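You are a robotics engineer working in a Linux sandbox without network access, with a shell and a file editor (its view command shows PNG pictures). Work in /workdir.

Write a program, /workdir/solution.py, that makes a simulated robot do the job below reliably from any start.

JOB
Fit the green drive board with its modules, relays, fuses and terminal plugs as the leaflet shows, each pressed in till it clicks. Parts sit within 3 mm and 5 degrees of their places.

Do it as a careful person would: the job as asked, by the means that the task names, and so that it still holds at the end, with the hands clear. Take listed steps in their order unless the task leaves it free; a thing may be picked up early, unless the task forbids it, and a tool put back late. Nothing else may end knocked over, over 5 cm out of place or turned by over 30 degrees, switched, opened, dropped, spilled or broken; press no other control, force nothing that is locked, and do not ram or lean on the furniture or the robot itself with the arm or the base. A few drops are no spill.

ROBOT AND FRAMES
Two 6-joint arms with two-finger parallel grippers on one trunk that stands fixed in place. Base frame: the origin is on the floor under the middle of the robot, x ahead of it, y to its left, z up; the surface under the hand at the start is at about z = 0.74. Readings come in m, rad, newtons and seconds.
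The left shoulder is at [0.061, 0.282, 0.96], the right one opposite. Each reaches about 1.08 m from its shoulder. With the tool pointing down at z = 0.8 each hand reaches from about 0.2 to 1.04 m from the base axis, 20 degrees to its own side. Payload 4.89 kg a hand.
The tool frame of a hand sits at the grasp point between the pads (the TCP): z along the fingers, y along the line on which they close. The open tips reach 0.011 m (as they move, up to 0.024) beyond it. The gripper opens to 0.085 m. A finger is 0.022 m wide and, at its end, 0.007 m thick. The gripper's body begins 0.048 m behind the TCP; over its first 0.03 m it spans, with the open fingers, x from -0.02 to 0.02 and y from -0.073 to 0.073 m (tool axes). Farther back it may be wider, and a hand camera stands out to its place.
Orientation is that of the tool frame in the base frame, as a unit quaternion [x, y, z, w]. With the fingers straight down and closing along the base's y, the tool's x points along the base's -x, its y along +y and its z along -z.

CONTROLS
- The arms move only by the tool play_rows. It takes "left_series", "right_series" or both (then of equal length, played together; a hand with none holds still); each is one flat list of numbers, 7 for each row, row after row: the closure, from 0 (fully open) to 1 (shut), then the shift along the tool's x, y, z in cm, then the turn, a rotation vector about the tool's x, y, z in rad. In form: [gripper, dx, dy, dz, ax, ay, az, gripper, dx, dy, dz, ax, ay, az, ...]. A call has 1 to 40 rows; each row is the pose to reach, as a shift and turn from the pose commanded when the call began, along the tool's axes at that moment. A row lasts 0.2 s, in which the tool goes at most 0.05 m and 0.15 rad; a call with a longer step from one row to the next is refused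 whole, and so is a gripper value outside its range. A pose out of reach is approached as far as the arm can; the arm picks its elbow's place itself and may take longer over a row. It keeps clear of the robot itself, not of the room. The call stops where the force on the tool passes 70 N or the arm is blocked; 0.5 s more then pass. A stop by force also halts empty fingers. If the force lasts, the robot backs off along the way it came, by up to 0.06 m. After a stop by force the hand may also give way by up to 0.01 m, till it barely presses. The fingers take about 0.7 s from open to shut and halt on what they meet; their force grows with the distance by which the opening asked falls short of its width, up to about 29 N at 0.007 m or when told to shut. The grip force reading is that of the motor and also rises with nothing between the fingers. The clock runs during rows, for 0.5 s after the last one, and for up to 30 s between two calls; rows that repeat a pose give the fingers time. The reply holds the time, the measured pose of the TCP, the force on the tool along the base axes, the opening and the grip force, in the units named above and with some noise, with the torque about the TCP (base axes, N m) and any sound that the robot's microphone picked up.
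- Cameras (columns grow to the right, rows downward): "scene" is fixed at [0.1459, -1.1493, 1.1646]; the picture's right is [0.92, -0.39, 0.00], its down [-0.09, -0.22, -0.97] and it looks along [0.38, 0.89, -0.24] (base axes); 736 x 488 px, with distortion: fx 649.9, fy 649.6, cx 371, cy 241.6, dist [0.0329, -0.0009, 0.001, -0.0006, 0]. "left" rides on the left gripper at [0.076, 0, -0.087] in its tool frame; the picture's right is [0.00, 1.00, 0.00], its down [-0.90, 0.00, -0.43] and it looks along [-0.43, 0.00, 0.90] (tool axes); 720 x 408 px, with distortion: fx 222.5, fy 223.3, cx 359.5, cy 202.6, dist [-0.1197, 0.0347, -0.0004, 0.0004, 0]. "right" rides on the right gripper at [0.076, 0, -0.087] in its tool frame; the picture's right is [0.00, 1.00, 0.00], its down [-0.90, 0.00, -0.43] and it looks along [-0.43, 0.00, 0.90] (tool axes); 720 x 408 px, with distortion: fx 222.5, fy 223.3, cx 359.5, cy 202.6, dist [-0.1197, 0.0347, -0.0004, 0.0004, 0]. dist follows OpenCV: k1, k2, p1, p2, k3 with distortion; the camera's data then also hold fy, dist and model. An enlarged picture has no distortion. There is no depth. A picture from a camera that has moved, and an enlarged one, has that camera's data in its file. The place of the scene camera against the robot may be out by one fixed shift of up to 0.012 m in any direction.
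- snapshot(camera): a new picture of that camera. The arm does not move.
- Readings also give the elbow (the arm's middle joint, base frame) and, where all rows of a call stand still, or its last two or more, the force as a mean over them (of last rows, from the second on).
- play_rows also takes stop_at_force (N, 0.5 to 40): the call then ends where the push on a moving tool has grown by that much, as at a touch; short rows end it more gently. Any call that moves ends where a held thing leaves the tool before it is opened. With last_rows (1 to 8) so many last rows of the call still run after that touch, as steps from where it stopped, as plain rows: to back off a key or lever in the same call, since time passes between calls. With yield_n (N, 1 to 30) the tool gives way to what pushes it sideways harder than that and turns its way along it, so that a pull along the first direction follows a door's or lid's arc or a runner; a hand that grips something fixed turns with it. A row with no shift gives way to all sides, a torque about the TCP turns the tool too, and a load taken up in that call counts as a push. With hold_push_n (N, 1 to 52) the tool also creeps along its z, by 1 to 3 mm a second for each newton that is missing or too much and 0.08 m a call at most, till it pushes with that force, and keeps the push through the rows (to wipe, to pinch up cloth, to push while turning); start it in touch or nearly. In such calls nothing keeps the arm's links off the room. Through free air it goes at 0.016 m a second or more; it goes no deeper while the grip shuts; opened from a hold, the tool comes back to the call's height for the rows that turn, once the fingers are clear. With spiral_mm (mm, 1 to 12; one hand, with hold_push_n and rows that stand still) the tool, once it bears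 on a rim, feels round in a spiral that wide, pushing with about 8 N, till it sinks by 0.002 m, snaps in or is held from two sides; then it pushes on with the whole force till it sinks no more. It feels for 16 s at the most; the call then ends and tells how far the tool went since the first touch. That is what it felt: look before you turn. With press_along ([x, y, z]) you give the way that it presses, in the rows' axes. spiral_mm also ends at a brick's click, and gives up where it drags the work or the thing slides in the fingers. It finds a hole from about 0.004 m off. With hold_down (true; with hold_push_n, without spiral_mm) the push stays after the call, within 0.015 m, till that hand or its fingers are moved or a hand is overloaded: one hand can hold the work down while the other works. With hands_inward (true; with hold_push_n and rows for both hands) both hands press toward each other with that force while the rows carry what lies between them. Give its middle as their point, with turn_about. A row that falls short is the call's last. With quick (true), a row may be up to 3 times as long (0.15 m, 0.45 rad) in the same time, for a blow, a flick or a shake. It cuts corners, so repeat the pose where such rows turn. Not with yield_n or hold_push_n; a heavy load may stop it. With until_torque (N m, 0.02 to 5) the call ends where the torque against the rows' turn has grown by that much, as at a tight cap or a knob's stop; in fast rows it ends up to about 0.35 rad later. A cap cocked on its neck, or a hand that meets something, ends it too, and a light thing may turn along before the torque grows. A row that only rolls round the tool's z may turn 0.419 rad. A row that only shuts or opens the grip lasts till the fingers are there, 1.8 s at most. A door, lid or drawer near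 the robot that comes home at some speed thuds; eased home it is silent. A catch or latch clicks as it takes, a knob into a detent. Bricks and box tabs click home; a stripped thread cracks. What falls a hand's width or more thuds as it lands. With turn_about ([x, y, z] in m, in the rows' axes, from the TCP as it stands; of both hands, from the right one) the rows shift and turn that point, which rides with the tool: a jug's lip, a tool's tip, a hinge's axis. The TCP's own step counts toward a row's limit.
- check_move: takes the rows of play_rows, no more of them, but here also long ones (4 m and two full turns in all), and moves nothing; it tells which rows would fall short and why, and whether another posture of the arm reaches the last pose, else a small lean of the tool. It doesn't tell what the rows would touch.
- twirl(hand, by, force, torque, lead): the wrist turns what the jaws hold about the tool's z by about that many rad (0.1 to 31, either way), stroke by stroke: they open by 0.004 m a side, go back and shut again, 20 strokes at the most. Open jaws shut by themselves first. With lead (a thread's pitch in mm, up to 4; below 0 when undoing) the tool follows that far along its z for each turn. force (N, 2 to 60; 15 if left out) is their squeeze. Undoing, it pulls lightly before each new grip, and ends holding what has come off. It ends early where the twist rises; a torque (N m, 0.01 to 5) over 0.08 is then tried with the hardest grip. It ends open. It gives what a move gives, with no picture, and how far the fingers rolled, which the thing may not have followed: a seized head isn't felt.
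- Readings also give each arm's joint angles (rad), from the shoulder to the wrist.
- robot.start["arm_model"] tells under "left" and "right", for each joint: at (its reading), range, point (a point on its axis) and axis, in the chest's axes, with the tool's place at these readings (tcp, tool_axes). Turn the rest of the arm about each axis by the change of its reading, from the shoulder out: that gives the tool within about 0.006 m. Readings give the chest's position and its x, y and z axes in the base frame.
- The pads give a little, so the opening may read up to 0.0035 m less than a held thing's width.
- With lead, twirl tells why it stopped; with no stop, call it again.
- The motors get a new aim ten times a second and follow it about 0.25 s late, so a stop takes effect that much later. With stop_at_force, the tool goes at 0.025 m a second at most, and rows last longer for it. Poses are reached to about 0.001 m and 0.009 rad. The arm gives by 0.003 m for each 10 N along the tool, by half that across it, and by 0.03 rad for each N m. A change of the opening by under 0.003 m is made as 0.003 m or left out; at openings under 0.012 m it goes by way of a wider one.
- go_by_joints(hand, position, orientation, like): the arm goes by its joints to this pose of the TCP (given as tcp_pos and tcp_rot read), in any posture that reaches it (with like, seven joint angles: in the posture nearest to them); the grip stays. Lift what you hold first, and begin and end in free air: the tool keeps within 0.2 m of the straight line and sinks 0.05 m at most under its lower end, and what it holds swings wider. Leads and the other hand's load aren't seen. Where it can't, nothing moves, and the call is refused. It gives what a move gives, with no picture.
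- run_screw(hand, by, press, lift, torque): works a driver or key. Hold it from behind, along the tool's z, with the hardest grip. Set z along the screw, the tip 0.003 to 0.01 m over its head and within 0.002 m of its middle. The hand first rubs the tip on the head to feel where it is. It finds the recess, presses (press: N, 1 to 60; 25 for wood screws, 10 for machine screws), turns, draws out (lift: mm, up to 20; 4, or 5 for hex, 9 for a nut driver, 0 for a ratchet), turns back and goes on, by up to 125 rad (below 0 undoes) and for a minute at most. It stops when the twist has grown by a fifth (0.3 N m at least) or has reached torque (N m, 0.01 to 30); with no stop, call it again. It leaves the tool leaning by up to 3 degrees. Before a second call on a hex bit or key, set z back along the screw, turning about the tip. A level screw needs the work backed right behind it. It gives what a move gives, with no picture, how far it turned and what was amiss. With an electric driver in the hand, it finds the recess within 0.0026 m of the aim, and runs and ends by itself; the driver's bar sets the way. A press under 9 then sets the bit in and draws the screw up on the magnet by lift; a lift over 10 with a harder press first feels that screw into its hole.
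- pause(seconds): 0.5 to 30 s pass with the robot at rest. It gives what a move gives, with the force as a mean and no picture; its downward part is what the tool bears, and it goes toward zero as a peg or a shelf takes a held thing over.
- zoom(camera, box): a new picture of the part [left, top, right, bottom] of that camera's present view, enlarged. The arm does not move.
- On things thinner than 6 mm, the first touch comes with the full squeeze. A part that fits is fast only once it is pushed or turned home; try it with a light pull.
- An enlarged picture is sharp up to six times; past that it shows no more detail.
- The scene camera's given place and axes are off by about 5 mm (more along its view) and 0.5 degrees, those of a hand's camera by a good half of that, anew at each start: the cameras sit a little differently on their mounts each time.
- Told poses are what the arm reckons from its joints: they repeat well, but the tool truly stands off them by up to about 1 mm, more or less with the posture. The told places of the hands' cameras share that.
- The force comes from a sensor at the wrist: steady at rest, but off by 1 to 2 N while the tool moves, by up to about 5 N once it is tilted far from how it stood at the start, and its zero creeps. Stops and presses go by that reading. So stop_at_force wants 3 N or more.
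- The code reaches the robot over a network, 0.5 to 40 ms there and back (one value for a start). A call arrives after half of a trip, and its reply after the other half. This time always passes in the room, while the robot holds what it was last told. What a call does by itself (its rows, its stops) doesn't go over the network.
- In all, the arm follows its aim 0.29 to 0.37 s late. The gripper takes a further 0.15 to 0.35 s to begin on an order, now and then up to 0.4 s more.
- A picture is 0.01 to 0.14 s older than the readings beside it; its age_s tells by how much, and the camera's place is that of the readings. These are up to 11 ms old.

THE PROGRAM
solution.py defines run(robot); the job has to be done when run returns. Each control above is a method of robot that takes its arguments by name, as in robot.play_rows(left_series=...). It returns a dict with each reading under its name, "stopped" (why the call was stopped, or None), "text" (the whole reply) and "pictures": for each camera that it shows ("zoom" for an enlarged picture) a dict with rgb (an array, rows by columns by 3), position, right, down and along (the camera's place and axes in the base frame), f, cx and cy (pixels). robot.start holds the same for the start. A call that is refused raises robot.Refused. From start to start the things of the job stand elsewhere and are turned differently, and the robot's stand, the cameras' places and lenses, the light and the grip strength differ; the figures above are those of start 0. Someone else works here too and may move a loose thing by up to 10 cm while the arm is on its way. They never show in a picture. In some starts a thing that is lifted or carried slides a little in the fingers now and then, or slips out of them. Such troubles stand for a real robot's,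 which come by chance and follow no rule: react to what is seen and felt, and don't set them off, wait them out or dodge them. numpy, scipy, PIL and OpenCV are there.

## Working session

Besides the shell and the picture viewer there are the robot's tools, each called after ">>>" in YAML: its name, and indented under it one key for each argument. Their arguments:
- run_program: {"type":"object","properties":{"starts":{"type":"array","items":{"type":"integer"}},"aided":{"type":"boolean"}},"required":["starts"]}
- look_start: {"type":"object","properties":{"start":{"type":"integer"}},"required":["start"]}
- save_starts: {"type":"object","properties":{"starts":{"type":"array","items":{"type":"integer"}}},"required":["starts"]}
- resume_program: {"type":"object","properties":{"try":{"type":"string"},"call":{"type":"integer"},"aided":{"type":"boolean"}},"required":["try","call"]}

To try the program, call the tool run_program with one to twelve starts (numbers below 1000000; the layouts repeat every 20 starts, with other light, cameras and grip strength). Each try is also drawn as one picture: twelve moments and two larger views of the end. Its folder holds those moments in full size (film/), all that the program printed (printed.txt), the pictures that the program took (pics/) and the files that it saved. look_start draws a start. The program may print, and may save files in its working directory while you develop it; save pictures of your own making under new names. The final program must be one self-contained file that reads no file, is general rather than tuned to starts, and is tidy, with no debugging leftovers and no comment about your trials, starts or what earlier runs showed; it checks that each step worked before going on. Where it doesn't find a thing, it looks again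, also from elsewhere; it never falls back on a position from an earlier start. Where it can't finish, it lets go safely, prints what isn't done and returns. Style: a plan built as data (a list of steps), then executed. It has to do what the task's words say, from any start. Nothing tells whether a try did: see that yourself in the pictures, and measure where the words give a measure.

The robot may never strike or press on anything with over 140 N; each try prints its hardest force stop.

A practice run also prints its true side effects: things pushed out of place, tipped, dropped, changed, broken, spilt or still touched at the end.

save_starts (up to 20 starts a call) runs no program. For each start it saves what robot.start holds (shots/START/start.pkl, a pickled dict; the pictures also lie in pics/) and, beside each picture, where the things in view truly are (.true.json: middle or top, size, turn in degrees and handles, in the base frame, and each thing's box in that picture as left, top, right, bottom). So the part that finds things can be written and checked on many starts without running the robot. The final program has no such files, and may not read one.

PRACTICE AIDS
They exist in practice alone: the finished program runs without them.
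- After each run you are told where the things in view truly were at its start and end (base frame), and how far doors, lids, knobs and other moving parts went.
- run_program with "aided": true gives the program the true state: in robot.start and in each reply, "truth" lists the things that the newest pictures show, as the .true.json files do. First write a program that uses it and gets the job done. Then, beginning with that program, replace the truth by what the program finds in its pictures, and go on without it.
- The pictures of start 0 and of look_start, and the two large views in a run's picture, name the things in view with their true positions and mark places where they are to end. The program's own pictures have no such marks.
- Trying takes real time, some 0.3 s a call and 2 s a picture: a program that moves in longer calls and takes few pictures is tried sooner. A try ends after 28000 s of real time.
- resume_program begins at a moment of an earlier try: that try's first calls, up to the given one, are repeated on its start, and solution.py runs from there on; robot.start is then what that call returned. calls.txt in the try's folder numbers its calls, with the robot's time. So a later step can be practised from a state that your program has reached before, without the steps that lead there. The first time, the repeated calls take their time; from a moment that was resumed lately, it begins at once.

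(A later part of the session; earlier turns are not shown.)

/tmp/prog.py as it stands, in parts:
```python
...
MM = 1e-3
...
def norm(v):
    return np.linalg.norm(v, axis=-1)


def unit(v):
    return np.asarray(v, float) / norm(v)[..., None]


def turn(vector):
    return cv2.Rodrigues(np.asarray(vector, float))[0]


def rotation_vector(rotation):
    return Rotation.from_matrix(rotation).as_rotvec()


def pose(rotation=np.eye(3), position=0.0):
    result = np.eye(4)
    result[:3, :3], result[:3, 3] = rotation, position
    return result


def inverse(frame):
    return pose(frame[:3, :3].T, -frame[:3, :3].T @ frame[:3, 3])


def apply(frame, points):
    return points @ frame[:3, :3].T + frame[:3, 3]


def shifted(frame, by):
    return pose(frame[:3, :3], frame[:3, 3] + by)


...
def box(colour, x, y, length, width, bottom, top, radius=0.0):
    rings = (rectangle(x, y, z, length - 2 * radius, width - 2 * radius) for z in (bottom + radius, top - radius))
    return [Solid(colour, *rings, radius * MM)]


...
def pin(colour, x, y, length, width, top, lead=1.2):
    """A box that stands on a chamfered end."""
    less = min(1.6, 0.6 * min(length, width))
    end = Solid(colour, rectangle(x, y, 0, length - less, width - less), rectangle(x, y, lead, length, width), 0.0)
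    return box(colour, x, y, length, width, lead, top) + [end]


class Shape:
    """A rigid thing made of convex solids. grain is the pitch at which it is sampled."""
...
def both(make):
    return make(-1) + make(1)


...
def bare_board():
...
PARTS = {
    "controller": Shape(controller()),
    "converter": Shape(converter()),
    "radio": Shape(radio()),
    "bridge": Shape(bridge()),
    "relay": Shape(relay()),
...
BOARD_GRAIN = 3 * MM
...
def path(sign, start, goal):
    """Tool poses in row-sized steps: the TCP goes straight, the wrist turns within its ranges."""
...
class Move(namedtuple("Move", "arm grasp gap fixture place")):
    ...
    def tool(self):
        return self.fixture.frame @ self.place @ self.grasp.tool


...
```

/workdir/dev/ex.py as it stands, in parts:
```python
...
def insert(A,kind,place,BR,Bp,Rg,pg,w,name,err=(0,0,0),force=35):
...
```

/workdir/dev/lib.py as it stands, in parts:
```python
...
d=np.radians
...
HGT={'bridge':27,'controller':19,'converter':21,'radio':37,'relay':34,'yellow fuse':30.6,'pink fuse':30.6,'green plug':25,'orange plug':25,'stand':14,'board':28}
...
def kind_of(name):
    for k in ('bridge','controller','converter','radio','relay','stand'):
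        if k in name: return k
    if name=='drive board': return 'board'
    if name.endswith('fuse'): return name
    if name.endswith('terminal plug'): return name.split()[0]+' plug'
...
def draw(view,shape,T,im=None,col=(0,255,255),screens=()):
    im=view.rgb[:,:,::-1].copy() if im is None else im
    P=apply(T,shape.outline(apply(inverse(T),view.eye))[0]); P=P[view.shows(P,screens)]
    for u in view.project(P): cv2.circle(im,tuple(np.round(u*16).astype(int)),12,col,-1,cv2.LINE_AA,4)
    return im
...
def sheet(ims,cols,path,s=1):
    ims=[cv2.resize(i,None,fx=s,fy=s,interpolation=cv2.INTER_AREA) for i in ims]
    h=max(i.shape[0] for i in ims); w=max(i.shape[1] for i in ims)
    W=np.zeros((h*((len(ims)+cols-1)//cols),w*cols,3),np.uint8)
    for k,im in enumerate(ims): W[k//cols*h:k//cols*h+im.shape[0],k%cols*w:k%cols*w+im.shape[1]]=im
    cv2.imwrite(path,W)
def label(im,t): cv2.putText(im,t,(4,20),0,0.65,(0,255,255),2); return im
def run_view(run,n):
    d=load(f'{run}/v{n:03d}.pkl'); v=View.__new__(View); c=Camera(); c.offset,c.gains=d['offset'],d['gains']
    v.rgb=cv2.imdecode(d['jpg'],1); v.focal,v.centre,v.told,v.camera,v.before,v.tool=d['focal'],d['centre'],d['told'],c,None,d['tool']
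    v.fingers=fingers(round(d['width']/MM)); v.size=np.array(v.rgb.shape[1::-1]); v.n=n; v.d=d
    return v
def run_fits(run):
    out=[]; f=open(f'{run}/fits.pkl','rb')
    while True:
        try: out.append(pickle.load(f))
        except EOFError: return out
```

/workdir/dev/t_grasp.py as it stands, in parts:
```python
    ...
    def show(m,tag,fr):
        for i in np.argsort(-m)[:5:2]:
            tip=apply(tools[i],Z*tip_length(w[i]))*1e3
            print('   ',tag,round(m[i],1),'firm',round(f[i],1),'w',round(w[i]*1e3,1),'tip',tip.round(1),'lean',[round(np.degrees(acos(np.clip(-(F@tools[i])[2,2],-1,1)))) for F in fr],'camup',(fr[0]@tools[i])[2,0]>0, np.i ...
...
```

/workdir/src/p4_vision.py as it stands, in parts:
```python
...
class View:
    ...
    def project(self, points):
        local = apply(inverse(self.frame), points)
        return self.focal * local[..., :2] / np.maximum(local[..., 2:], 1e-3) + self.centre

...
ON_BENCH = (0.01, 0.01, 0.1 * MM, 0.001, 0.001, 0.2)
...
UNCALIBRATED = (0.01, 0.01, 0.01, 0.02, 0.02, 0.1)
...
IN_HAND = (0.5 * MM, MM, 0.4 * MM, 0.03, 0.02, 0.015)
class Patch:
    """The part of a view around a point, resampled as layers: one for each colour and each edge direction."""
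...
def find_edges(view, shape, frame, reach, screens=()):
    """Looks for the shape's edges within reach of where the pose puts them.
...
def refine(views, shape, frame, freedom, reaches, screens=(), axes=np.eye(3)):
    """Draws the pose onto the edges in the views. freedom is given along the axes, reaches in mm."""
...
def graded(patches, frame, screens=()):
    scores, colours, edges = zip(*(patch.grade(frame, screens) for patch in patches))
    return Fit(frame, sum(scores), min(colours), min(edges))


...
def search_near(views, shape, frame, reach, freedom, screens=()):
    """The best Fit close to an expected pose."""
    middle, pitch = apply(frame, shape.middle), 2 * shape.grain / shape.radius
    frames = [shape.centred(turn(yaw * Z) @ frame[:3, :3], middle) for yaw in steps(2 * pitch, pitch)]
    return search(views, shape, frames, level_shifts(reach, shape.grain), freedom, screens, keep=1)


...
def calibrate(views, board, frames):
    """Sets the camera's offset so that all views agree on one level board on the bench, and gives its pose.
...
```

```bash
cd /workdir/dev; cat > t_bias.py <<'EOF'
# regress single-view errors against truth on a camera correction
from lib import *
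for run in sorted(glob.glob('/workdir/runs/'+sys.argv[1])):
    F=run_fits(run); rows={'left':[],'right':[]}; done=set()
    for ns,k,T,w in F:
        if w=='inspect' and len(ns)==2 and tuple(ns) not in done:
            done.add(tuple(ns)); sh=PARTS[k]
            for n in ns:
                v=run_view(run,n); f=search_near([v],sh,T,0.004,ON_BENCH)
                if f.edges<0.55: continue
                c=apply(f.frame,Z*HGT[k]*5e-4); ts=[np.array(t['centre']) for t in v.d['truth'] if kind_of(t['name'])==k]
                if not ts: continue
                t=min(ts,key=lambda t:norm(t-c))
                if norm(t-c)<0.004: rows[v.d['side']].append((v.frame,c,t,k))
    for side,R in rows.items():
        def res(x,sel):
            out=[]
            xx=np.zeros(8); xx[sel]=x
            for fr,c,t,k in R:
                g=fr@pose(turn(xx[3:6]*1e-3),xx[:3]*1e-3); ray=g[:3,:3]@apply(inverse(fr),c); p=g[:3,3]+ray*(c[2]-g[2,3])/ray[2]
                out+=list((p-t)[:2]*1e3+xx[6:])
            return np.r_[out,0.1*xx]
        s=f'{run[-6:]} {side} n{len(R)}'
        for sel in ([6,7],[2,6,7],[3,6,7],[2,3,4,6,7]):
            r=least_squares(res,np.zeros(len(sel)),args=(sel,),loss='soft_l1',f_scale=0.5); s+=f' | {r.x.round(1)} rms {r.fun[:-8].std():.2f}'
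        print(s)
EOF
python3 t_bias.py '016_*'; python3 - <<'EOF'
import sys; sys.path.insert(0,'/workdir/dev')
from lib import *
v=run_view('/workdir/runs/016_start0',125)
for t in v.d['truth'][:3]: print(t)
EOF
```

```text
start0 left n13 | [-0.4 -0.4] rms 0.35 | [-0.8 -0.3 -0.4] rms 0.34 | [ 1.5 -0.1 -0.4] rms 0.29 | [ 1.8  2.8 -0.8 -0.1 -0.3] rms 0.24
start0 right n44 | [ 0.1 -0.2] rms 0.49 | [-0.2  0.2 -0.2] rms 0.49 | [ 1.9  0.4 -0.1] rms 0.44 | [ 3.6  4.8 -0.7  0.4 -0. ] rms 0.35
start1 left n24 | [-0.1 -0.1] rms 0.46 | [ 0.2 -0.1 -0.1] rms 0.46 | [ 1.7  0.2 -0.2] rms 0.39 | [ 2.1  3.2 -0.   0.1 -0.1] rms 0.32
start1 right n21 | [ 0.6 -0.8] rms 0.55 | [-0.2  0.6 -0.8] rms 0.55 | [ 1.8  0.8 -0.6] rms 0.50 | [ 4.1  5.2  0.1  0.8 -0.7] rms 0.40
start2 left n25 | [-0.2 -0.3] rms 0.43 | [-0.9 -0.2 -0.3] rms 0.42 | [ 1.3 -0.  -0.3] rms 0.39 | [ 1.1  2.2  0.2 -0.  -0.4] rms 0.38
start2 right n17 | [0.2 0. ] rms 0.54 | [-2.7  0.6 -0.1] rms 0.45 | [ 3.5  0.8 -0. ] rms 0.36 | [ 1.3  4.5 -0.1  0.8  0. ] rms 0.35
start3 left n12 | [0.  1.2] rms 0.39 | [-0.3  0.1  1.2] rms 0.38 | [1.6 0.3 1.1] rms 0.33 | [ 1.9  2.9 -1.2  0.3  1.2] rms 0.26
start3 right n34 | [-0.4  0.1] rms 0.53 | [-1.  -0.3  0.1] rms 0.51 | [ 2.1 -0.1  0.1] rms 0.44 | [ 3.4  4.7  0.5 -0.1 -0.1] rms 0.38
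{'name': 'drive board', 'centre': [0.682, -0.071, 0.754], 'size': [0.228, 0.156, 0.028], 'yaw': 89.0, 'tilt': 0, 'foot_top_z': [0.74, 0.768]}
{'name': 'bridge module', 'centre': [0.68, -0.089, 0.773], 'size': [0.04, 0.034, 0.027], 'yaw': 89.0, 'tilt': 0, 'foot_top_z': [0.759, 0.786]}
{'name': 'bridge module', 'centre': [0.678, -0.146, 0.773], 'size': [0.04, 0.034, 0.027], 'yaw': 88.0, 'tilt': 0, 'foot_top_z': [0.759, 0.786]}
```

```bash
cd /workdir/dev; cat > t_cal2.py <<'EOF'
from lib import *
B=Shape(bare_board(),BOARD_GRAIN)
for run in sorted(glob.glob('/workdir/runs/'+sys.argv[1])):
    F=run_fits(run); N=[]
    for n in range(7,30):
        v=run_view(run,n); N.append(v)
    T=[T for ns,k,T,w in F if w=='calibrate'][-1]
    first=[v for v in N if v.d['who'].startswith('look_under')][0]
    for side in ('left','right'):
        cal=[v for v in N if v.d['side']==side and v.d['who']=='look<calibrate']
        vb=[v for v in N if v.d['side']==side and v.d['who']=='look<view_board' and v.n<first.n]
        lu=[first] if first.d['side']==side else []
        off=[v for v in (run_view(run,n) for n in range(20,120)) if v.d['side']==side][0].camera.offset.copy()
        for name,vs in (('cal',cal),('+vb',cal+vb),('+vb+lu',cal+vb+lu)):
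            if name=='+vb' and not vb or name=='+vb+lu' and not lu: continue
            c=vs[0].camera; c.offset=off.copy()
            for v in vs: v.camera=c
            frames=[T]*len(vs)
            for _ in range(3):
                frames=[refine([v],B,f,UNCALIBRATED,(2,1.5,1,1,0.7)) for v,f in zip(vs,frames)]
                frames=[calibrate(vs,B,frames)]*len(vs)
            D=inverse(off)@c.offset
            print(run[-6:],side,name,len(vs),(D[:3,3]*1e3).round(2),(rotation_vector(D[:3,:3])*1e3).round(1),'| total',(c.offset[:3,3]*1e3).round(1),(rotation_vector(c.offset[:3,:3])*1e3).round(1))
EOF
time python3 t_cal2.py '016_*'
```

```text
start0 left cal 4 [0.01 0.   0.  ] [ 0.  -0.  -0.1] | total [ 2.1 -1.2 -0.1] [ 8.2 -2.   0.3]
start0 left +vb 6 [-0.25  0.01  0.02] [ 0.1  1.2 -2.2] | total [ 1.8 -1.2 -0.1] [ 8.3 -0.8 -1.8]
start0 left +vb+lu 7 [-0.36 -0.17 -0.  ] [-0.6  1.6 -2.1] | total [ 1.7 -1.4 -0.1] [ 7.6 -0.4 -1.7]
start0 right cal 4 [ 0.01 -0.01  0.  ] [-0. -0. -0.] | total [-0.3 -0.9 -0.1] [2.  0.8 5.9]
start1 left cal 4 [-0.02  0.01  0.  ] [0.  0.1 0.1] | total [ 1.3 -2.1  2.7] [-6.8  1.8  2.7]
start1 left +vb 6 [-0.04  0.29  0.15] [ 1.4  0.1 -1.2] | total [ 1.3 -1.8  2.8] [-5.4  1.8  1.4]
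start1 left +vb+lu 7 [0.15 0.19 0.18] [ 1.1 -0.9  0.1] | total [ 1.4 -1.9  2.8] [-5.7  0.8  2.7]
start1 right cal 4 [0.03 0.02 0.01] [ 0.1 -0.1 -0.1] | total [ 3.8 -0.3 -2.1] [-1.3  1.7 -6.5]
start2 left cal 4 [-0.   -0.01 -0.  ] [-0.  0. -0.] | total [ 1.3 -1.5 -3.1] [-0.3 -4.  -0. ]
start2 left +vb 6 [-0.1 -0.4 -0. ] [-1.8  0.4 -0.1] | total [ 1.2 -1.9 -3.1] [-2.1 -3.6 -0.1]
start2 left +vb+lu 7 [ 0.8  -0.4   0.08] [-1.8 -3.7  3.6] | total [ 2.1 -1.9 -3. ] [-2.1 -7.7  3.6]
start2 right cal 4 [ 0.   -0.01 -0.  ] [-0. -0. -0.] | total [1.  3.  4.6] [-1.6  0.6  2.9]
start3 left cal 4 [0. 0. 0.] [ 0. -0.  0.] | total [2.1 0.7 1.4] [-3.9 -5.2  8.2]
start3 left +vb 6 [-0.16 -0.39  0.  ] [-1.9  0.8 -0.9] | total [1.9 0.3 1.4] [-5.8 -4.4  7.3]
start3 left +vb+lu 7 [-0.24 -0.15  0.02] [-0.9  1.4 -2.5] | total [1.9 0.6 1.4] [-4.8 -3.8  5.7]
start3 right cal 4 [0.03 0.03 0.02] [ 0.1 -0.1  0.2] | total [ 0.8 -2.  -1.5] [0.7 6.5 1.5]
real	0m33.353s
user	0m58.697s
sys	0m0.347s
```

```bash
cd /workdir/dev; cat > t_h2.py <<'EOF'
from lib import *
ims=[]
for spec in sys.argv[1:]:
    r,n=spec.split(':'); run=glob.glob(f'/workdir/runs/{r}')[0]; n=int(n); v=run_view(run,n); F=run_fits(run)
    k,N=[(k,T) for ns,k,T,w in F if ns==[n] and w=='nominal'][0]; M=[T for ns,k,T,w in F if ns==[n] and w=='measure_hold'][0]; sh=PARTS[k]
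    ax=v.tool[:3,:3]; S=refine([v],sh,N,IN_HAND,(2,1.5,1.2,1,0.8,0.6,0.5),axes=ax); P=[Patch(v,sh,apply(N,sh.middle),0.015)]
    c=v.project(apply(N,sh.middle)).astype(int); crop=lambda im:cv2.resize(im[max(c[1]-100,0):c[1]+100,max(c[0]-130,0):c[0]+130],None,fx=1.7,fy=1.7,interpolation=cv2.INTER_CUBIC)
    ims+=[crop(v.rgb[:,:,::-1].copy()),label(crop(draw(v,sh,S)),'still %.2f'%graded(P,S).edges),label(crop(draw(v,sh,M)),'chosen %.2f'%graded(P,M).edges)]
sheet(ims,3,'/workdir/pics/show.png')
EOF
python3 t_h2.py 016_start1:102 016_start1:114 016_start1:132 016_start0:123
```

```text
(no output)
```

View /workdir/pics/show.png

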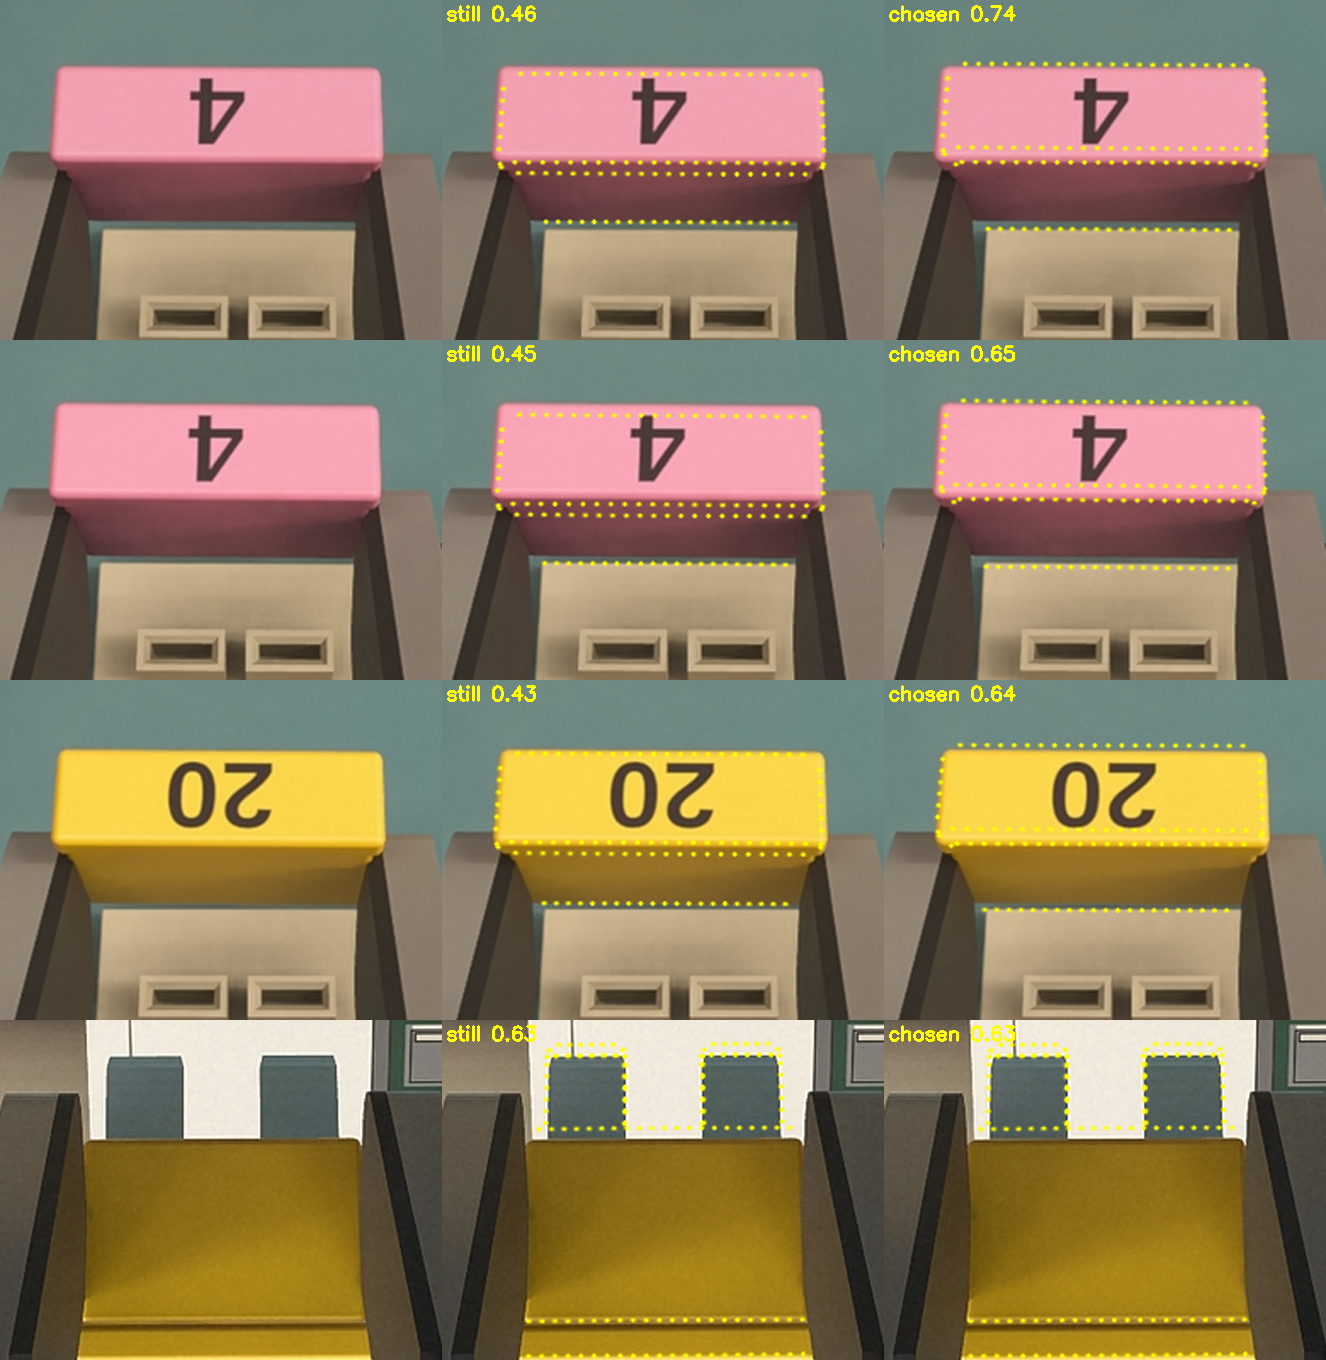

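```bash
cd /workdir/dev; cat > t_fuse.py <<'EOF'
from lib import *
ims=[]
for run in sorted(glob.glob('/workdir/runs/016_*')):
    for ns,k,T,w in run_fits(run):
        if 'fuse' in k and w in('glance','measure_hold'):
            v=run_view(run,ns[0]); sh=PARTS[k]; c=v.project(apply(T,sh.middle)).astype(int); e=unit(apply(inverse(T),v.eye)-sh.middle)
            ims.append((np.degrees(atan2(abs(e[1]),e[2])),abs(e[0]),label(cv2.resize(v.rgb[:,:,::-1][max(c[1]-110,0):c[1]+110,max(c[0]-130,0):c[0]+130],None,fx=1.3,fy=1.3,interpolation=cv2.INTER_CUBIC),f'{run[-1]}:{ns[0]} {w[0]} {np.degrees(atan2(abs(e[1]),e[2])):.0f}')))
ims.sort(key=lambda x:x[0]); print([(round(a),round(b,1)) for a,b,_ in ims])
sel=[];last=-99
for a,b,i in ims:
    if a>last+5 or b>0.3: sel.append(i); last=a
sheet(sel[:16],4,'/workdir/pics/show.png')
print([t for t in v.d['truth'] if 'fuse' in t['name']])
EOF
python3 t_fuse.py
```

```text
[(0, np.float64(0.4)), (0, np.float64(0.4)), (0, np.float64(0.6)), (0, np.float64(0.6)), (0, np.float64(0.4)), (0, np.float64(0.4)), (0, np.float64(0.4)), (0, np.float64(0.4)), (0, np.float64(0.4)), (1, np.float64(0.6)), (1, np.float64(0.6)), (1, np.float64(0.6)), (1, np.float64(0.6)), (1, np.float64(0.4)), (2, np.float64(0.4)), (2, np.float64(0.6)), (2, np.float64(0.6)), (2, np.float64(0.6)), (2, np.float64(0.6)), (17, np.float64(0.0)), (18, np.float64(0.0)), (19, np.float64(0.0)), (23, np.float64(0.0)), (23, np.float64(0.0)), (23, np.float64(0.0)), (23, np.float64(0.0)), (23, np.float64(0.0)), (23, np.float64(0.0)), (23, np.float64(0.0)), (24, np.float64(0.0)), (24, np.float64(0.0)), (39, np.float64(0.0)), (39, np.float64(0.0)), (39, np.float64(0.0)), (40, np.float64(0.0)), (40, np.float64(0.0)), (41, np.float64(0.0)), (43, np.float64(0.0)), (45, np.float64(0.0)), (50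, np.float64(0.0)), (55, np.float64(0.0)), (56, np.float64(0.0)), (62, np.float64(0.0)), (66, np.float64(0.0)), (67, np.float64(0.0)), (78, np.float64(0.0)), (78, np.float64(0.0)), (78, np.float64(0.0)), (78, np.float64(0.0)), (78, np.float64(0.0)), (78, np.float64(0.0)), (81, np.float64(0.0)), (81, np.float64(0.0)), (83, np.float64(0.0)), (86, np.float64(0.0)), (86, np.float64(0.0)), (87, np.float64(0.0)), (87, np.float64(0.0)), (87, np.float64(0.0)), (89, np.float64(0.0)), (94, np.float64(0.0)), (94, np.float64(0.0)), (109, np.float64(0.0)), (110, np.float64(0.0)), (119, np.float64(0.0)), (120, np.float64(0.0)), (122, np.float64(0.0)), (122, np.float64(0.0)), (130, np.float64(0.0)), (130, np.float64(0.0))]
[{'name': 'yellow fuse', 'centre': [0.597, -0.089, 0.822], 'size': [0.029, 0.009, 0.031], 'yaw': 12.0, 'tilt': 1, 'foot_top_z': [0.807, 0.838]}, {'name': 'pink fuse', 'centre': [0.667, -0.172, 0.774], 'size': [0.029, 0.009, 0.031], 'yaw': -168.0, 'tilt': 0, 'foot_top_z': [0.759, 0.79]}, {'name': 'fuse stand', 'centre': [0.71, -0.365, 0.747], 'size': [0.104, 0.032, 0.014], 'yaw': -89.0, 'tilt': 0, 'foot_top_z': [0.74, 0.754]}]
```

View /workdir/pics/show.png

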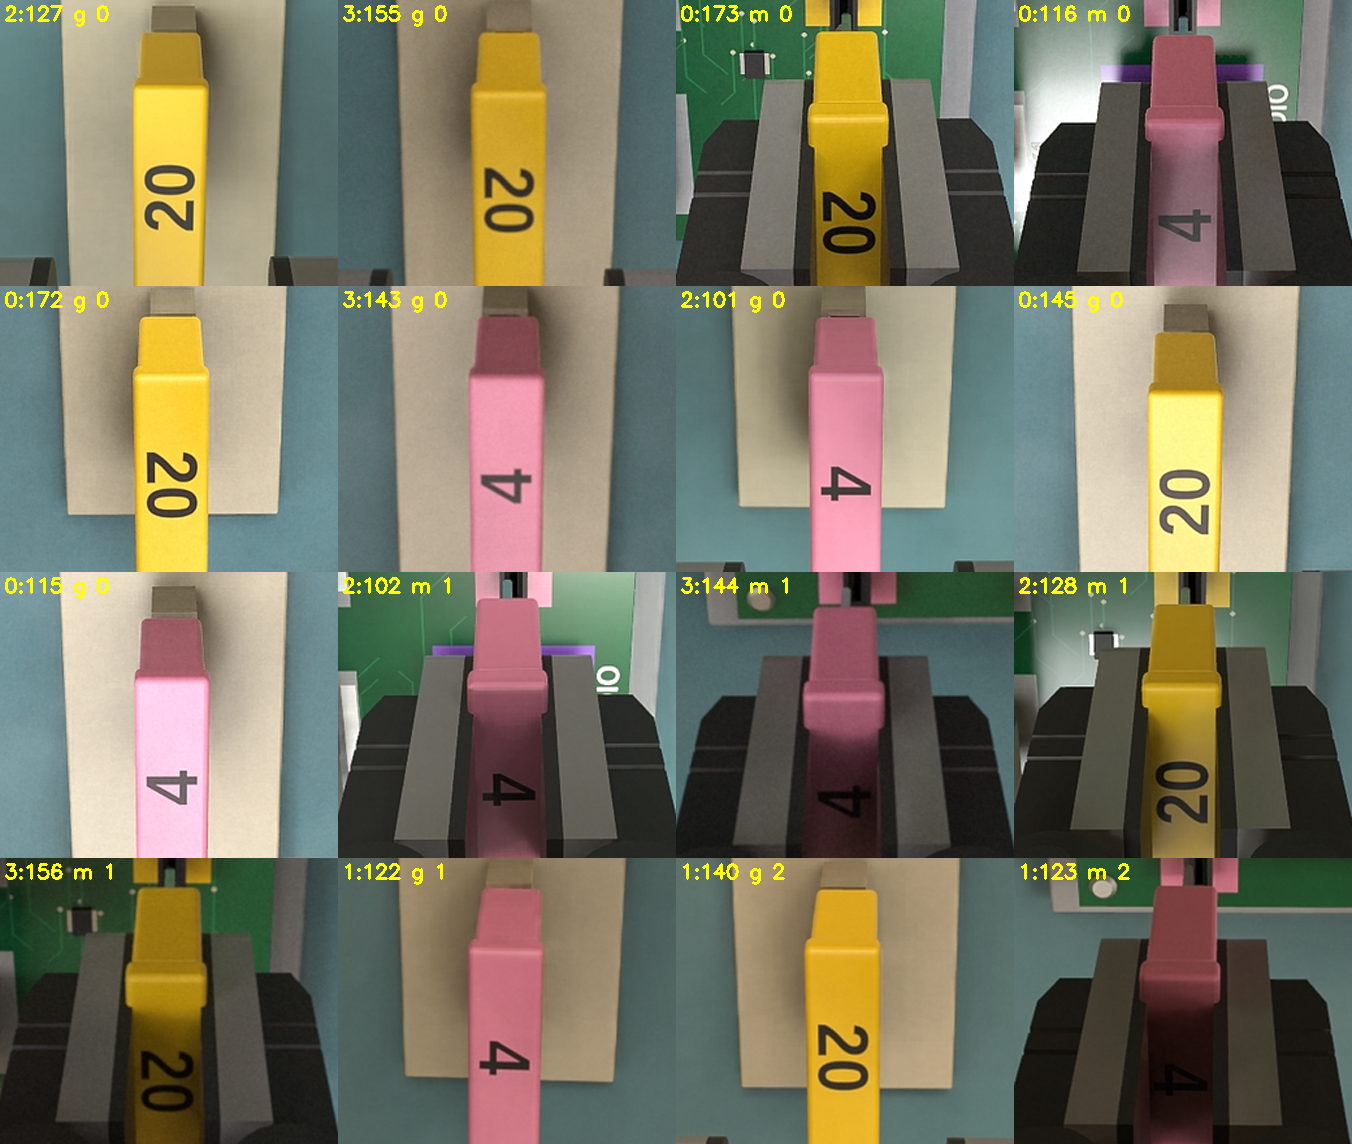

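```bash
cd /workdir/dev; sed -i 's/    if a>last+5 or b>0.3: sel.append(i); last=a/    if a>last+4 and b<0.3: sel.append(i); last=a/' t_fuse.py; python3 t_fuse.py >/dev/null
```

```text
(no output)
```

View /workdir/pics/show.png

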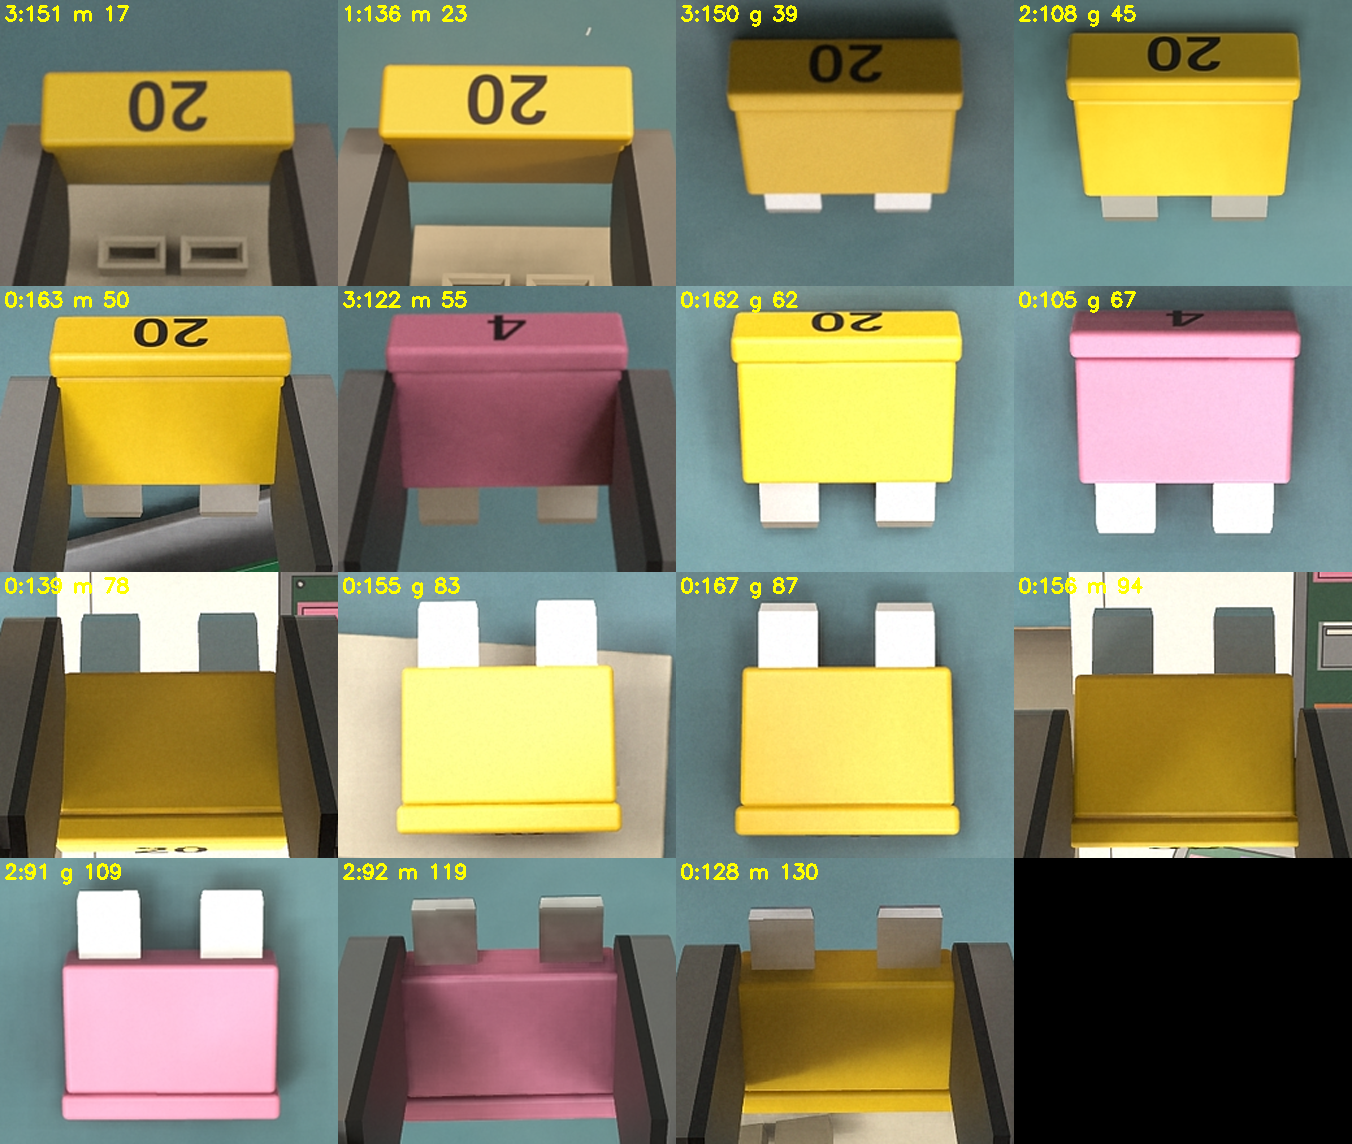

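```bash
cd /workdir/dev; cat > t_fuse2.py <<'EOF'
from lib import *
D=[]
for run in sorted(glob.glob('/workdir/runs/016_*')):
    for ns,k,T,w in run_fits(run):
        if 'fuse' in k and w in('glance',):
            v=run_view(run,ns[0])
            if T[2,2]<0.3: D.append([v,T])
        if 'fuse' in k and w=='nominal' : D.append([run_view(run,ns[0]),T])
print(len(D))
def mk(p): return Shape(box('pink',0,0,28,p['bt'],p['z0'],p['z1'],p['r'])+box('pink',0,0,p['cl'],p['ct'],p['z2'],p['z3'],p['r2'])+both(lambda s:pin('metal',p['bx']*s,0,p['bw'],1.2,p['z0']+0.01,p['lead'])))
p=dict(bt=7.8,z0=9,z1=27.7,r=0.6,cl=29.2,ct=8.8,z2=27.2,z3=30.6,r2=0.6,bx=8,bw=8,lead=1.2)
FR=(2*MM,2*MM,2*MM,0.01,0.01,0.01)
def sup(v,sh,T):
    _,_,miss,st,cr=find_edges(v,sh,T,sh.grain); return cr@(st*np.exp(-(miss/0.25e-3)**2))/(cr.sum()+5)
def score(p,keep=False):
    sh=mk(p); s=[]
    for e in D:
        v,T=e
        if keep:
            c=[refine([v],sh,T@pose(position=(0,0,dz*MM)),FR,(1.5,1,0.7,0.5)) for dz in (-2,-1,0,1,2)]; T=e[1]=max(c,key=lambda T:sup(v,sh,T))
        s.append(sup(v,sh,refine([v],sh,T,FR,(0.6,0.5))))
    return np.mean(s)
for rnd,st in enumerate((0.4,0.3,0.2,0.1)):
    b=score(p,True)
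    for k in p:
        for sg in (1,-1):
            while True:
                q=dict(p); q[k]+=sg*st
                if min(q.values())<0.05: break
                s=score(q)
                if s>b+0.001: p,b=q,s
                else: break
    print(rnd,round(b,3),{k:round(v,2) for k,v in p.items()},flush=True)
EOF
time python3 t_fuse2.py
```

```text
61
0 0.678 {'bt': 8.2, 'z0': 9, 'z1': 27.7, 'r': 1.0, 'cl': 29.2, 'ct': 8.8, 'z2': 27.2, 'z3': 30.6, 'r2': 0.6, 'bx': 8, 'bw': 8, 'lead': 1.2}
1 0.691 {'bt': 8.2, 'z0': 9, 'z1': 27.7, 'r': 1.0, 'cl': 29.2, 'ct': 8.8, 'z2': 27.2, 'z3': 30.6, 'r2': 0.6, 'bx': 8, 'bw': 8, 'lead': 1.2}
2 0.693 {'bt': 8.2, 'z0': 9, 'z1': 27.7, 'r': 1.0, 'cl': 29.2, 'ct': 8.8, 'z2': 27.2, 'z3': 30.6, 'r2': 0.6, 'bx': 8, 'bw': 8, 'lead': 1.2}
3 0.703 {'bt': 8.2, 'z0': 9, 'z1': 27.7, 'r': 1.0, 'cl': 29.2, 'ct': 8.8, 'z2': 27.1, 'z3': 30.6, 'r2': 0.6, 'bx': 8, 'bw': 8.1, 'lead': 1.2}
real	1m6.701s
user	1m4.765s
sys	0m0.520s
```

```bash
cd /workdir/dev; cat > t_gl.py <<'EOF'
from lib import *
for run in sorted(glob.glob('/workdir/runs/'+sys.argv[1])):
    F=run_fits(run); last=None
    for i,(ns,k,T,w) in enumerate(F):
        if w=='inspect': last=T
        if w=='glance' and not (F[i+1][3]=='glance' and F[i+1][0]==ns):
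            v=run_view(run,ns[0]); sh=PARTS[k]; c=apply(T,Z*HGT[k]*5e-4); ts=[np.array(t['centre']) for t in v.d['truth'] if kind_of(t['name'])==k]
            if not ts or T[2,2]>0.9: continue
            t=min(ts,key=lambda t:norm(t-c)); s=v.eye-c; el=np.degrees(atan2(s[2],norm(s[:2]))); s=-v.tool[:3,0]*0+s; s[2]=0; s=unit(s)
            G=refine([v],sh,T,(2*MM,2*MM,2*MM,0.003,0.003,0.05),(1.5,1,0.8,0.6,0.5)); g=apply(G,Z*HGT[k]*5e-4)
            nx=[(n2,T2) for n2,k2,T2,w2 in F[i:] if w2=='nominal'][0]; v2=run_view(run,nx[0][0]); ax=v2.tool[:3,:3]
            H=max((refine([v2],sh,shifted(nx[1],nx[1][:3,2]*dz*MM),(2*MM,)*3+(0.01,)*3,(1.5,1,0.8,0.6,0.5),axes=ax) for dz in (-2,0,2)),key=lambda H:graded([Patch(v2,sh,H[:3,3],0.01)],H).edges)
            dh=T[:3,:3]@(inverse(nx[1])@H)[:3,3]*1e3
            print(run[-1],ns[0],k[:8].ljust(8),v.d['side'][0],'lean %.0f el %.0f'%(np.degrees(acos(-v.tool[2,2])),el),'toward eye: inspect %.1f glance %.1f free %.1f (dz %.1f)'%((apply(last,Z*HGT[k]*5e-4)-t)@s*1e3,(c-t)@s*1e3,(g-t)@s*1e3,(g-c)[2]*1e3),'| in hand vs nominal: toward %.1f up %.1f'%(dh@s,dh[2]))
EOF
python3 t_gl.py '016_*'
```

```text
0 33 radio    l lean 47 el 34 toward eye: inspect 0.8 glance -0.5 free -0.2 (dz 0.2) | in hand vs nominal: toward 0.1 up 0.3
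0 46 radio    l lean 48 el 33 toward eye: inspect 0.7 glance -0.2 free -0.1 (dz 0.0) | in hand vs nominal: toward 0.2 up 0.4
0 76 relay    r lean 1 el 63 toward eye: inspect 0.5 glance 0.2 free 0.3 (dz 0.4) | in hand vs nominal: toward -0.2 up 0.6
0 81 relay    r lean 45 el 33 toward eye: inspect 0.7 glance 0.0 free -0.1 (dz 0.1) | in hand vs nominal: toward 1.7 up 0.0
0 93 relay    r lean 45 el 83 toward eye: inspect 0.5 glance 0.9 free 1.0 (dz 0.1) | in hand vs nominal: toward 0.2 up -0.0
0 105 pink fus r lean 2 el 68 toward eye: inspect -0.3 glance -1.0 free -0.9 (dz 0.2) | in hand vs nominal: toward -0.2 up 0.5
0 110 pink fus l lean 39 el 40 toward eye: inspect 1.0 glance -0.3 free -0.0 (dz 0.3) | in hand vs nominal: toward 0.0 up 0.6
0 122 yellow f r lean 38 el 89 toward eye: inspect -0.1 glance -0.4 free -0.4 (dz 0.3) | in hand vs nominal: toward 1.4 up -0.3
0 127 yellow f r lean 7 el 70 toward eye: inspect 0.8 glance 0.1 free 0.2 (dz 0.4) | in hand vs nominal: toward -0.2 up 0.5
0 134 yellow f r lean 49 el 83 toward eye: inspect -0.2 glance 0.4 free 0.4 (dz 0.4) | in hand vs nominal: toward 1.3 up 0.4
0 150 yellow f l lean 35 el 43 toward eye: inspect 1.6 glance -0.0 free 0.0 (dz 0.2) | in hand vs nominal: toward 1.4 up 0.1
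0 155 yellow f r lean 34 el 89 toward eye: inspect -0.2 glance -0.1 free -0.1 (dz 0.2) | in hand vs nominal: toward 1.3 up 0.2
0 162 yellow f r lean 4 el 64 toward eye: inspect 0.0 glance -0.7 free -0.5 (dz 0.4) | in hand vs nominal: toward -0.1 up 0.5
0 167 yellow f r lean 39 el 88 toward eye: inspect 0.2 glance 0.7 free 0.8 (dz 0.3) | in hand vs nominal: toward -0.1 up -0.1
0 179 orange p r lean 2 el 65 toward eye: inspect 0.2 glance -0.2 free -0.1 (dz 0.3) | in hand vs nominal: toward -0.2 up 0.2
0 184 orange p r lean 45 el 35 toward eye: inspect 0.5 glance -0.4 free -0.2 (dz 0.2) | in hand vs nominal: toward 1.9 up 0.1
0 196 green pl r lean 40 el 38 toward eye: inspect 0.2 glance -0.8 free -0.6 (dz 0.2) | in hand vs nominal: toward 2.1 up 0.1
0 208 green pl r lean 50 el 81 toward eye: inspect -0.4 glance -0.3 free -0.3 (dz 0.1) | in hand vs nominal: toward 0.2 up -0.1
1 35 radio    l lean 32 el 47 toward eye: inspect 0.9 glance -0.2 free -0.1 (dz 0.1) | in hand vs nominal: toward 0.3 up 0.3
1 40 radio    l lean 41 el 37 toward eye: inspect 0.4 glance 0.2 free 0.2 (dz 0.0) | in hand vs nominal: toward 0.2 up 0.3
1 66 relay    r lean 0 el 64 toward eye: inspect -1.6 glance -2.1 free -1.8 (dz 0.5) | in hand vs nominal: toward 0.4 up 0.9
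1 71 relay    r lean 30 el 43 toward eye: inspect -0.7 glance -1.5 free -1.3 (dz 0.4) | in hand vs nominal: toward 2.4 up 0.1
1 89 relay    l lean 45 el 32 toward eye: inspect 0.1 glance 0.0 free -0.0 (dz -0.0) | in hand vs nominal: toward -0.1 up 0.5
1 101 pink fus r lean 38 el 41 toward eye: inspect -0.5 glance -2.0 free -1.6 (dz 0.4) | in hand vs nominal: toward 2.3 up 0.3
1 108 pink fus r lean 3 el 68 toward eye: inspect 1.1 glance 0.6 free 0.7 (dz 0.3) | in hand vs nominal: toward 0.1 up 0.5
1 113 pink fus r lean 39 el 41 toward eye: inspect -1.3 glance -1.7 free -1.4 (dz 0.3) | in hand vs nominal: toward 2.1 up -0.2
1 131 yellow f r lean 38 el 41 toward eye: inspect 0.3 glance -0.7 free -0.2 (dz 0.4) | in hand vs nominal: toward 2.1 up 0.4
1 149 orange p l lean 50 el 81 toward eye: inspect 0.2 glance 0.4 free 0.5 (dz 0.6) | in hand vs nominal: toward -0.1 up 0.4
1 163 green pl r lean 50 el 80 toward eye: inspect 0.1 glance 0.9 free 0.9 (dz 0.1) | in hand vs nominal: toward 0.1 up -0.2
1 175 green pl l lean 50 el 81 toward eye: inspect -0.3 glance 0.6 free 0.6 (dz 0.3) | in hand vs nominal: toward -0.4 up 0.3
2 36 radio    l lean 22 el 78 toward eye: inspect -0.8 glance -1.3 free -1.3 (dz 0.3) | in hand vs nominal: toward -0.5 up 0.3
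2 41 radio    l lean 41 el 90 toward eye: inspect 0.2 glance 0.6 free 0.6 (dz 0.1) | in hand vs nominal: toward 0.6 up -0.2
2 67 relay    r lean 45 el 82 toward eye: inspect -0.3 glance 0.2 free 0.3 (dz 0.1) | in hand vs nominal: toward 0.6 up 0.1
2 79 relay    r lean 46 el 34 toward eye: inspect 0.6 glance 0.3 free 0.3 (dz 0.1) | in hand vs nominal: toward 0.0 up -0.0
2 91 pink fus r lean 4 el 70 toward eye: inspect -0.0 glance -0.4 free -0.3 (dz 0.3) | in hand vs nominal: toward -0.4 up 0.5
2 96 pink fus r lean 38 el 42 toward eye: inspect -0.1 glance -1.8 free -1.4 (dz 0.4) | in hand vs nominal: toward -1.9 up -0.3
2 108 yellow f r lean 34 el 46 toward eye: inspect 0.3 glance -1.1 free -0.7 (dz 0.5) | in hand vs nominal: toward 0.5 up 0.4
2 134 orange p l lean 60 el 75 toward eye: inspect -0.3 glance 0.0 free 0.3 (dz 0.1) | in hand vs nominal: toward 0.1 up 0.1
2 148 green pl l lean 0 el 66 toward eye: inspect 0.3 glance -0.3 free -0.3 (dz 0.2) | in hand vs nominal: toward -0.2 up 0.6
2 153 green pl l lean 35 el 41 toward eye: inspect 1.0 glance 0.1 free 0.4 (dz 0.3) | in hand vs nominal: toward 0.1 up 0.3
2 183 green pl l lean 46 el 82 toward eye: inspect 0.6 glance 0.2 free 0.1 (dz -0.0) | in hand vs nominal: toward 0.2 up -0.3
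3 33 radio    l lean 32 el 84 toward eye: inspect -1.1 glance -1.2 free -1.2 (dz 0.1) | in hand vs nominal: toward -0.3 up 0.4
3 38 radio    r lean 41 el 37 toward eye: inspect 0.2 glance -1.6 free -1.5 (dz 0.1) | in hand vs nominal: toward 0.2 up -0.0
3 77 relay    r lean 40 el 87 toward eye: inspect -0.2 glance 0.5 free 0.5 (dz 0.3) | in hand vs nominal: toward 1.2 up 0.1
3 84 relay    r lean 40 el 86 toward eye: inspect 0.6 glance 0.6 free 0.6 (dz 0.2) | in hand vs nominal: toward 0.1 up 0.1
3 121 pink fus r lean 1 el 66 toward eye: inspect 0.1 glance -0.5 free -0.3 (dz 0.3) | in hand vs nominal: toward 0.1 up 0.6
3 126 pink fus r lean 43 el 86 toward eye: inspect -0.2 glance 0.1 free 0.1 (dz -0.2) | in hand vs nominal: toward -0.4 up -0.2
3 131 pink fus r lean 7 el 70 toward eye: inspect -0.2 glance -0.8 free -0.7 (dz 0.5) | in hand vs nominal: toward 0.2 up 0.4
3 136 pink fus r lean 49 el 83 toward eye: inspect 0.0 glance 0.3 free 0.3 (dz 0.3) | in hand vs nominal: toward 0.3 up -0.2
3 150 yellow f r lean 39 el 40 toward eye: inspect -0.3 glance -0.7 free -0.5 (dz 0.2) | in hand vs nominal: toward 2.0 up 0.4
3 162 orange p r lean 52 el 79 toward eye: inspect 0.1 glance -0.0 free -0.0 (dz -0.1) | in hand vs nominal: toward 0.0 up -0.4
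3 174 green pl r lean 50 el 81 toward eye: inspect -0.4 glance -0.9 free -0.9 (dz 0.2) | in hand vs nominal: toward 2.0 up -0.2
3 186 green pl r lean 50 el 81 toward eye: inspect -0.0 glance -0.9 free -0.9 (dz -0.0) | in hand vs nominal: toward 1.8 up 0.1
```

```bash
cd /workdir; grep -E ' v(101|102|113|131|163) ' runs/016_start1/log.txt | cut -c1-210; grep -E ' v(174|162) ' runs/016_start3/log.txt | cut -c1-210; ls runs/016_start1 | head -5; sed -n 395,412p runs/016_start1/calls.txt | cut -c1-200
```

```text
[c357 v101 t838 cpu152]    glance graded [101] s1079 c0.94 e0.79 p=[ 577.7 -127.8  743.6] up=[0.   1.   0.03] yaw=19
[c359 v101 t844 cpu152]    rows right 18 {'stop_at_force': 5} [ 586.2 -152.3  767.3] [-1.2, 0.1, 2.2] 0.0402  
[c364 v102 t854 cpu153]    hold 102 s632 c0.85 e0.74 p=[ 757.9 -134.   807.8] up=[0.  0.1 1. ] yaw=90
[c364 v102 t854 cpu153] measure_hold moved [-0.12  0.18 -0.07] rot [ 0.1 -5.8  0. ]
[c401 v113 t929 cpu165]    glance graded [113] s1095 c0.93 e0.82 p=[654.1 -67.  743.8] up=[0.01 1.   0.02] yaw=40
[c403 v113 t934 cpu165]    rows right 18 {'stop_at_force': 5} [670.4 -87.  767.5] [-0.4, -0.5, 2.4] 0.0402  
[c469 v131 t1077 cpu184]    glance graded [131] s1069 c0.79 e0.90 p=[ 673.4 -174.6  743.6] up=[0.   1.   0.03] yaw=-19
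[c471 v131 t1082 cpu184]    rows right 18 {'stop_at_force': 5} [ 664.9 -198.7  767. ] [-1.3, 1.9, 0.3] 0.0406  
[c590 v163 t1350 cpu224]    glance graded [163] s712 c0.94 e0.70 p=[ 698.9 -309.3  747.5] up=[ 0. -1. -0.] yaw=-13
[c592 v163 t1356 cpu224]    rows right 18 {'stop_at_force': 5} [ 706.2 -281.3  766.2] [0.9, -1.4, -1.1] 0.0289  
[c582 v162 t1357 cpu220]    glance graded [162] s1009 c0.94 e0.69 p=[501.9  17.2 748.9] up=[-0.02  1.   -0.05] yaw=-136
[c584 v162 t1362 cpu220]    rows right 18 {'stop_at_force': 5} [481.4  38.3 765.8] [-0.8, 0.2, -2.4] 0.0371  
[c628 v174 t1468 cpu236]    glance graded [174] s669 c0.94 e0.62 p=[ 788.3 -254.4  747.5] up=[ 0.  1. -0.] yaw=-99
[c630 v174 t1474 cpu236]    rows right 18 {'stop_at_force': 5} [ 759.4 -250.4  766.2] [0.2, -0.6, -0.8] 0.0291  
calls.txt
film
film.png
fits.pkl
log.txt
395 913.0 s play_rows
396 913.0 s zoom
397 917.0 s play_rows
398 917.0 s zoom
399 923.3 s play_rows
400 928.8 s play_rows
401 928.8 s zoom
402 930.1 s play_rows
403 934.3 s play_rows
404 935.7 s play_rows
405 937.1 s play_rows
406 942.6 s play_rows
407 942.6 s zoom
408 943.4 s zoom
409 945.0 s play_rows
410 948.0 s play_rows
411 949.8 s play_rows
412 951.2 s play_rows
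```

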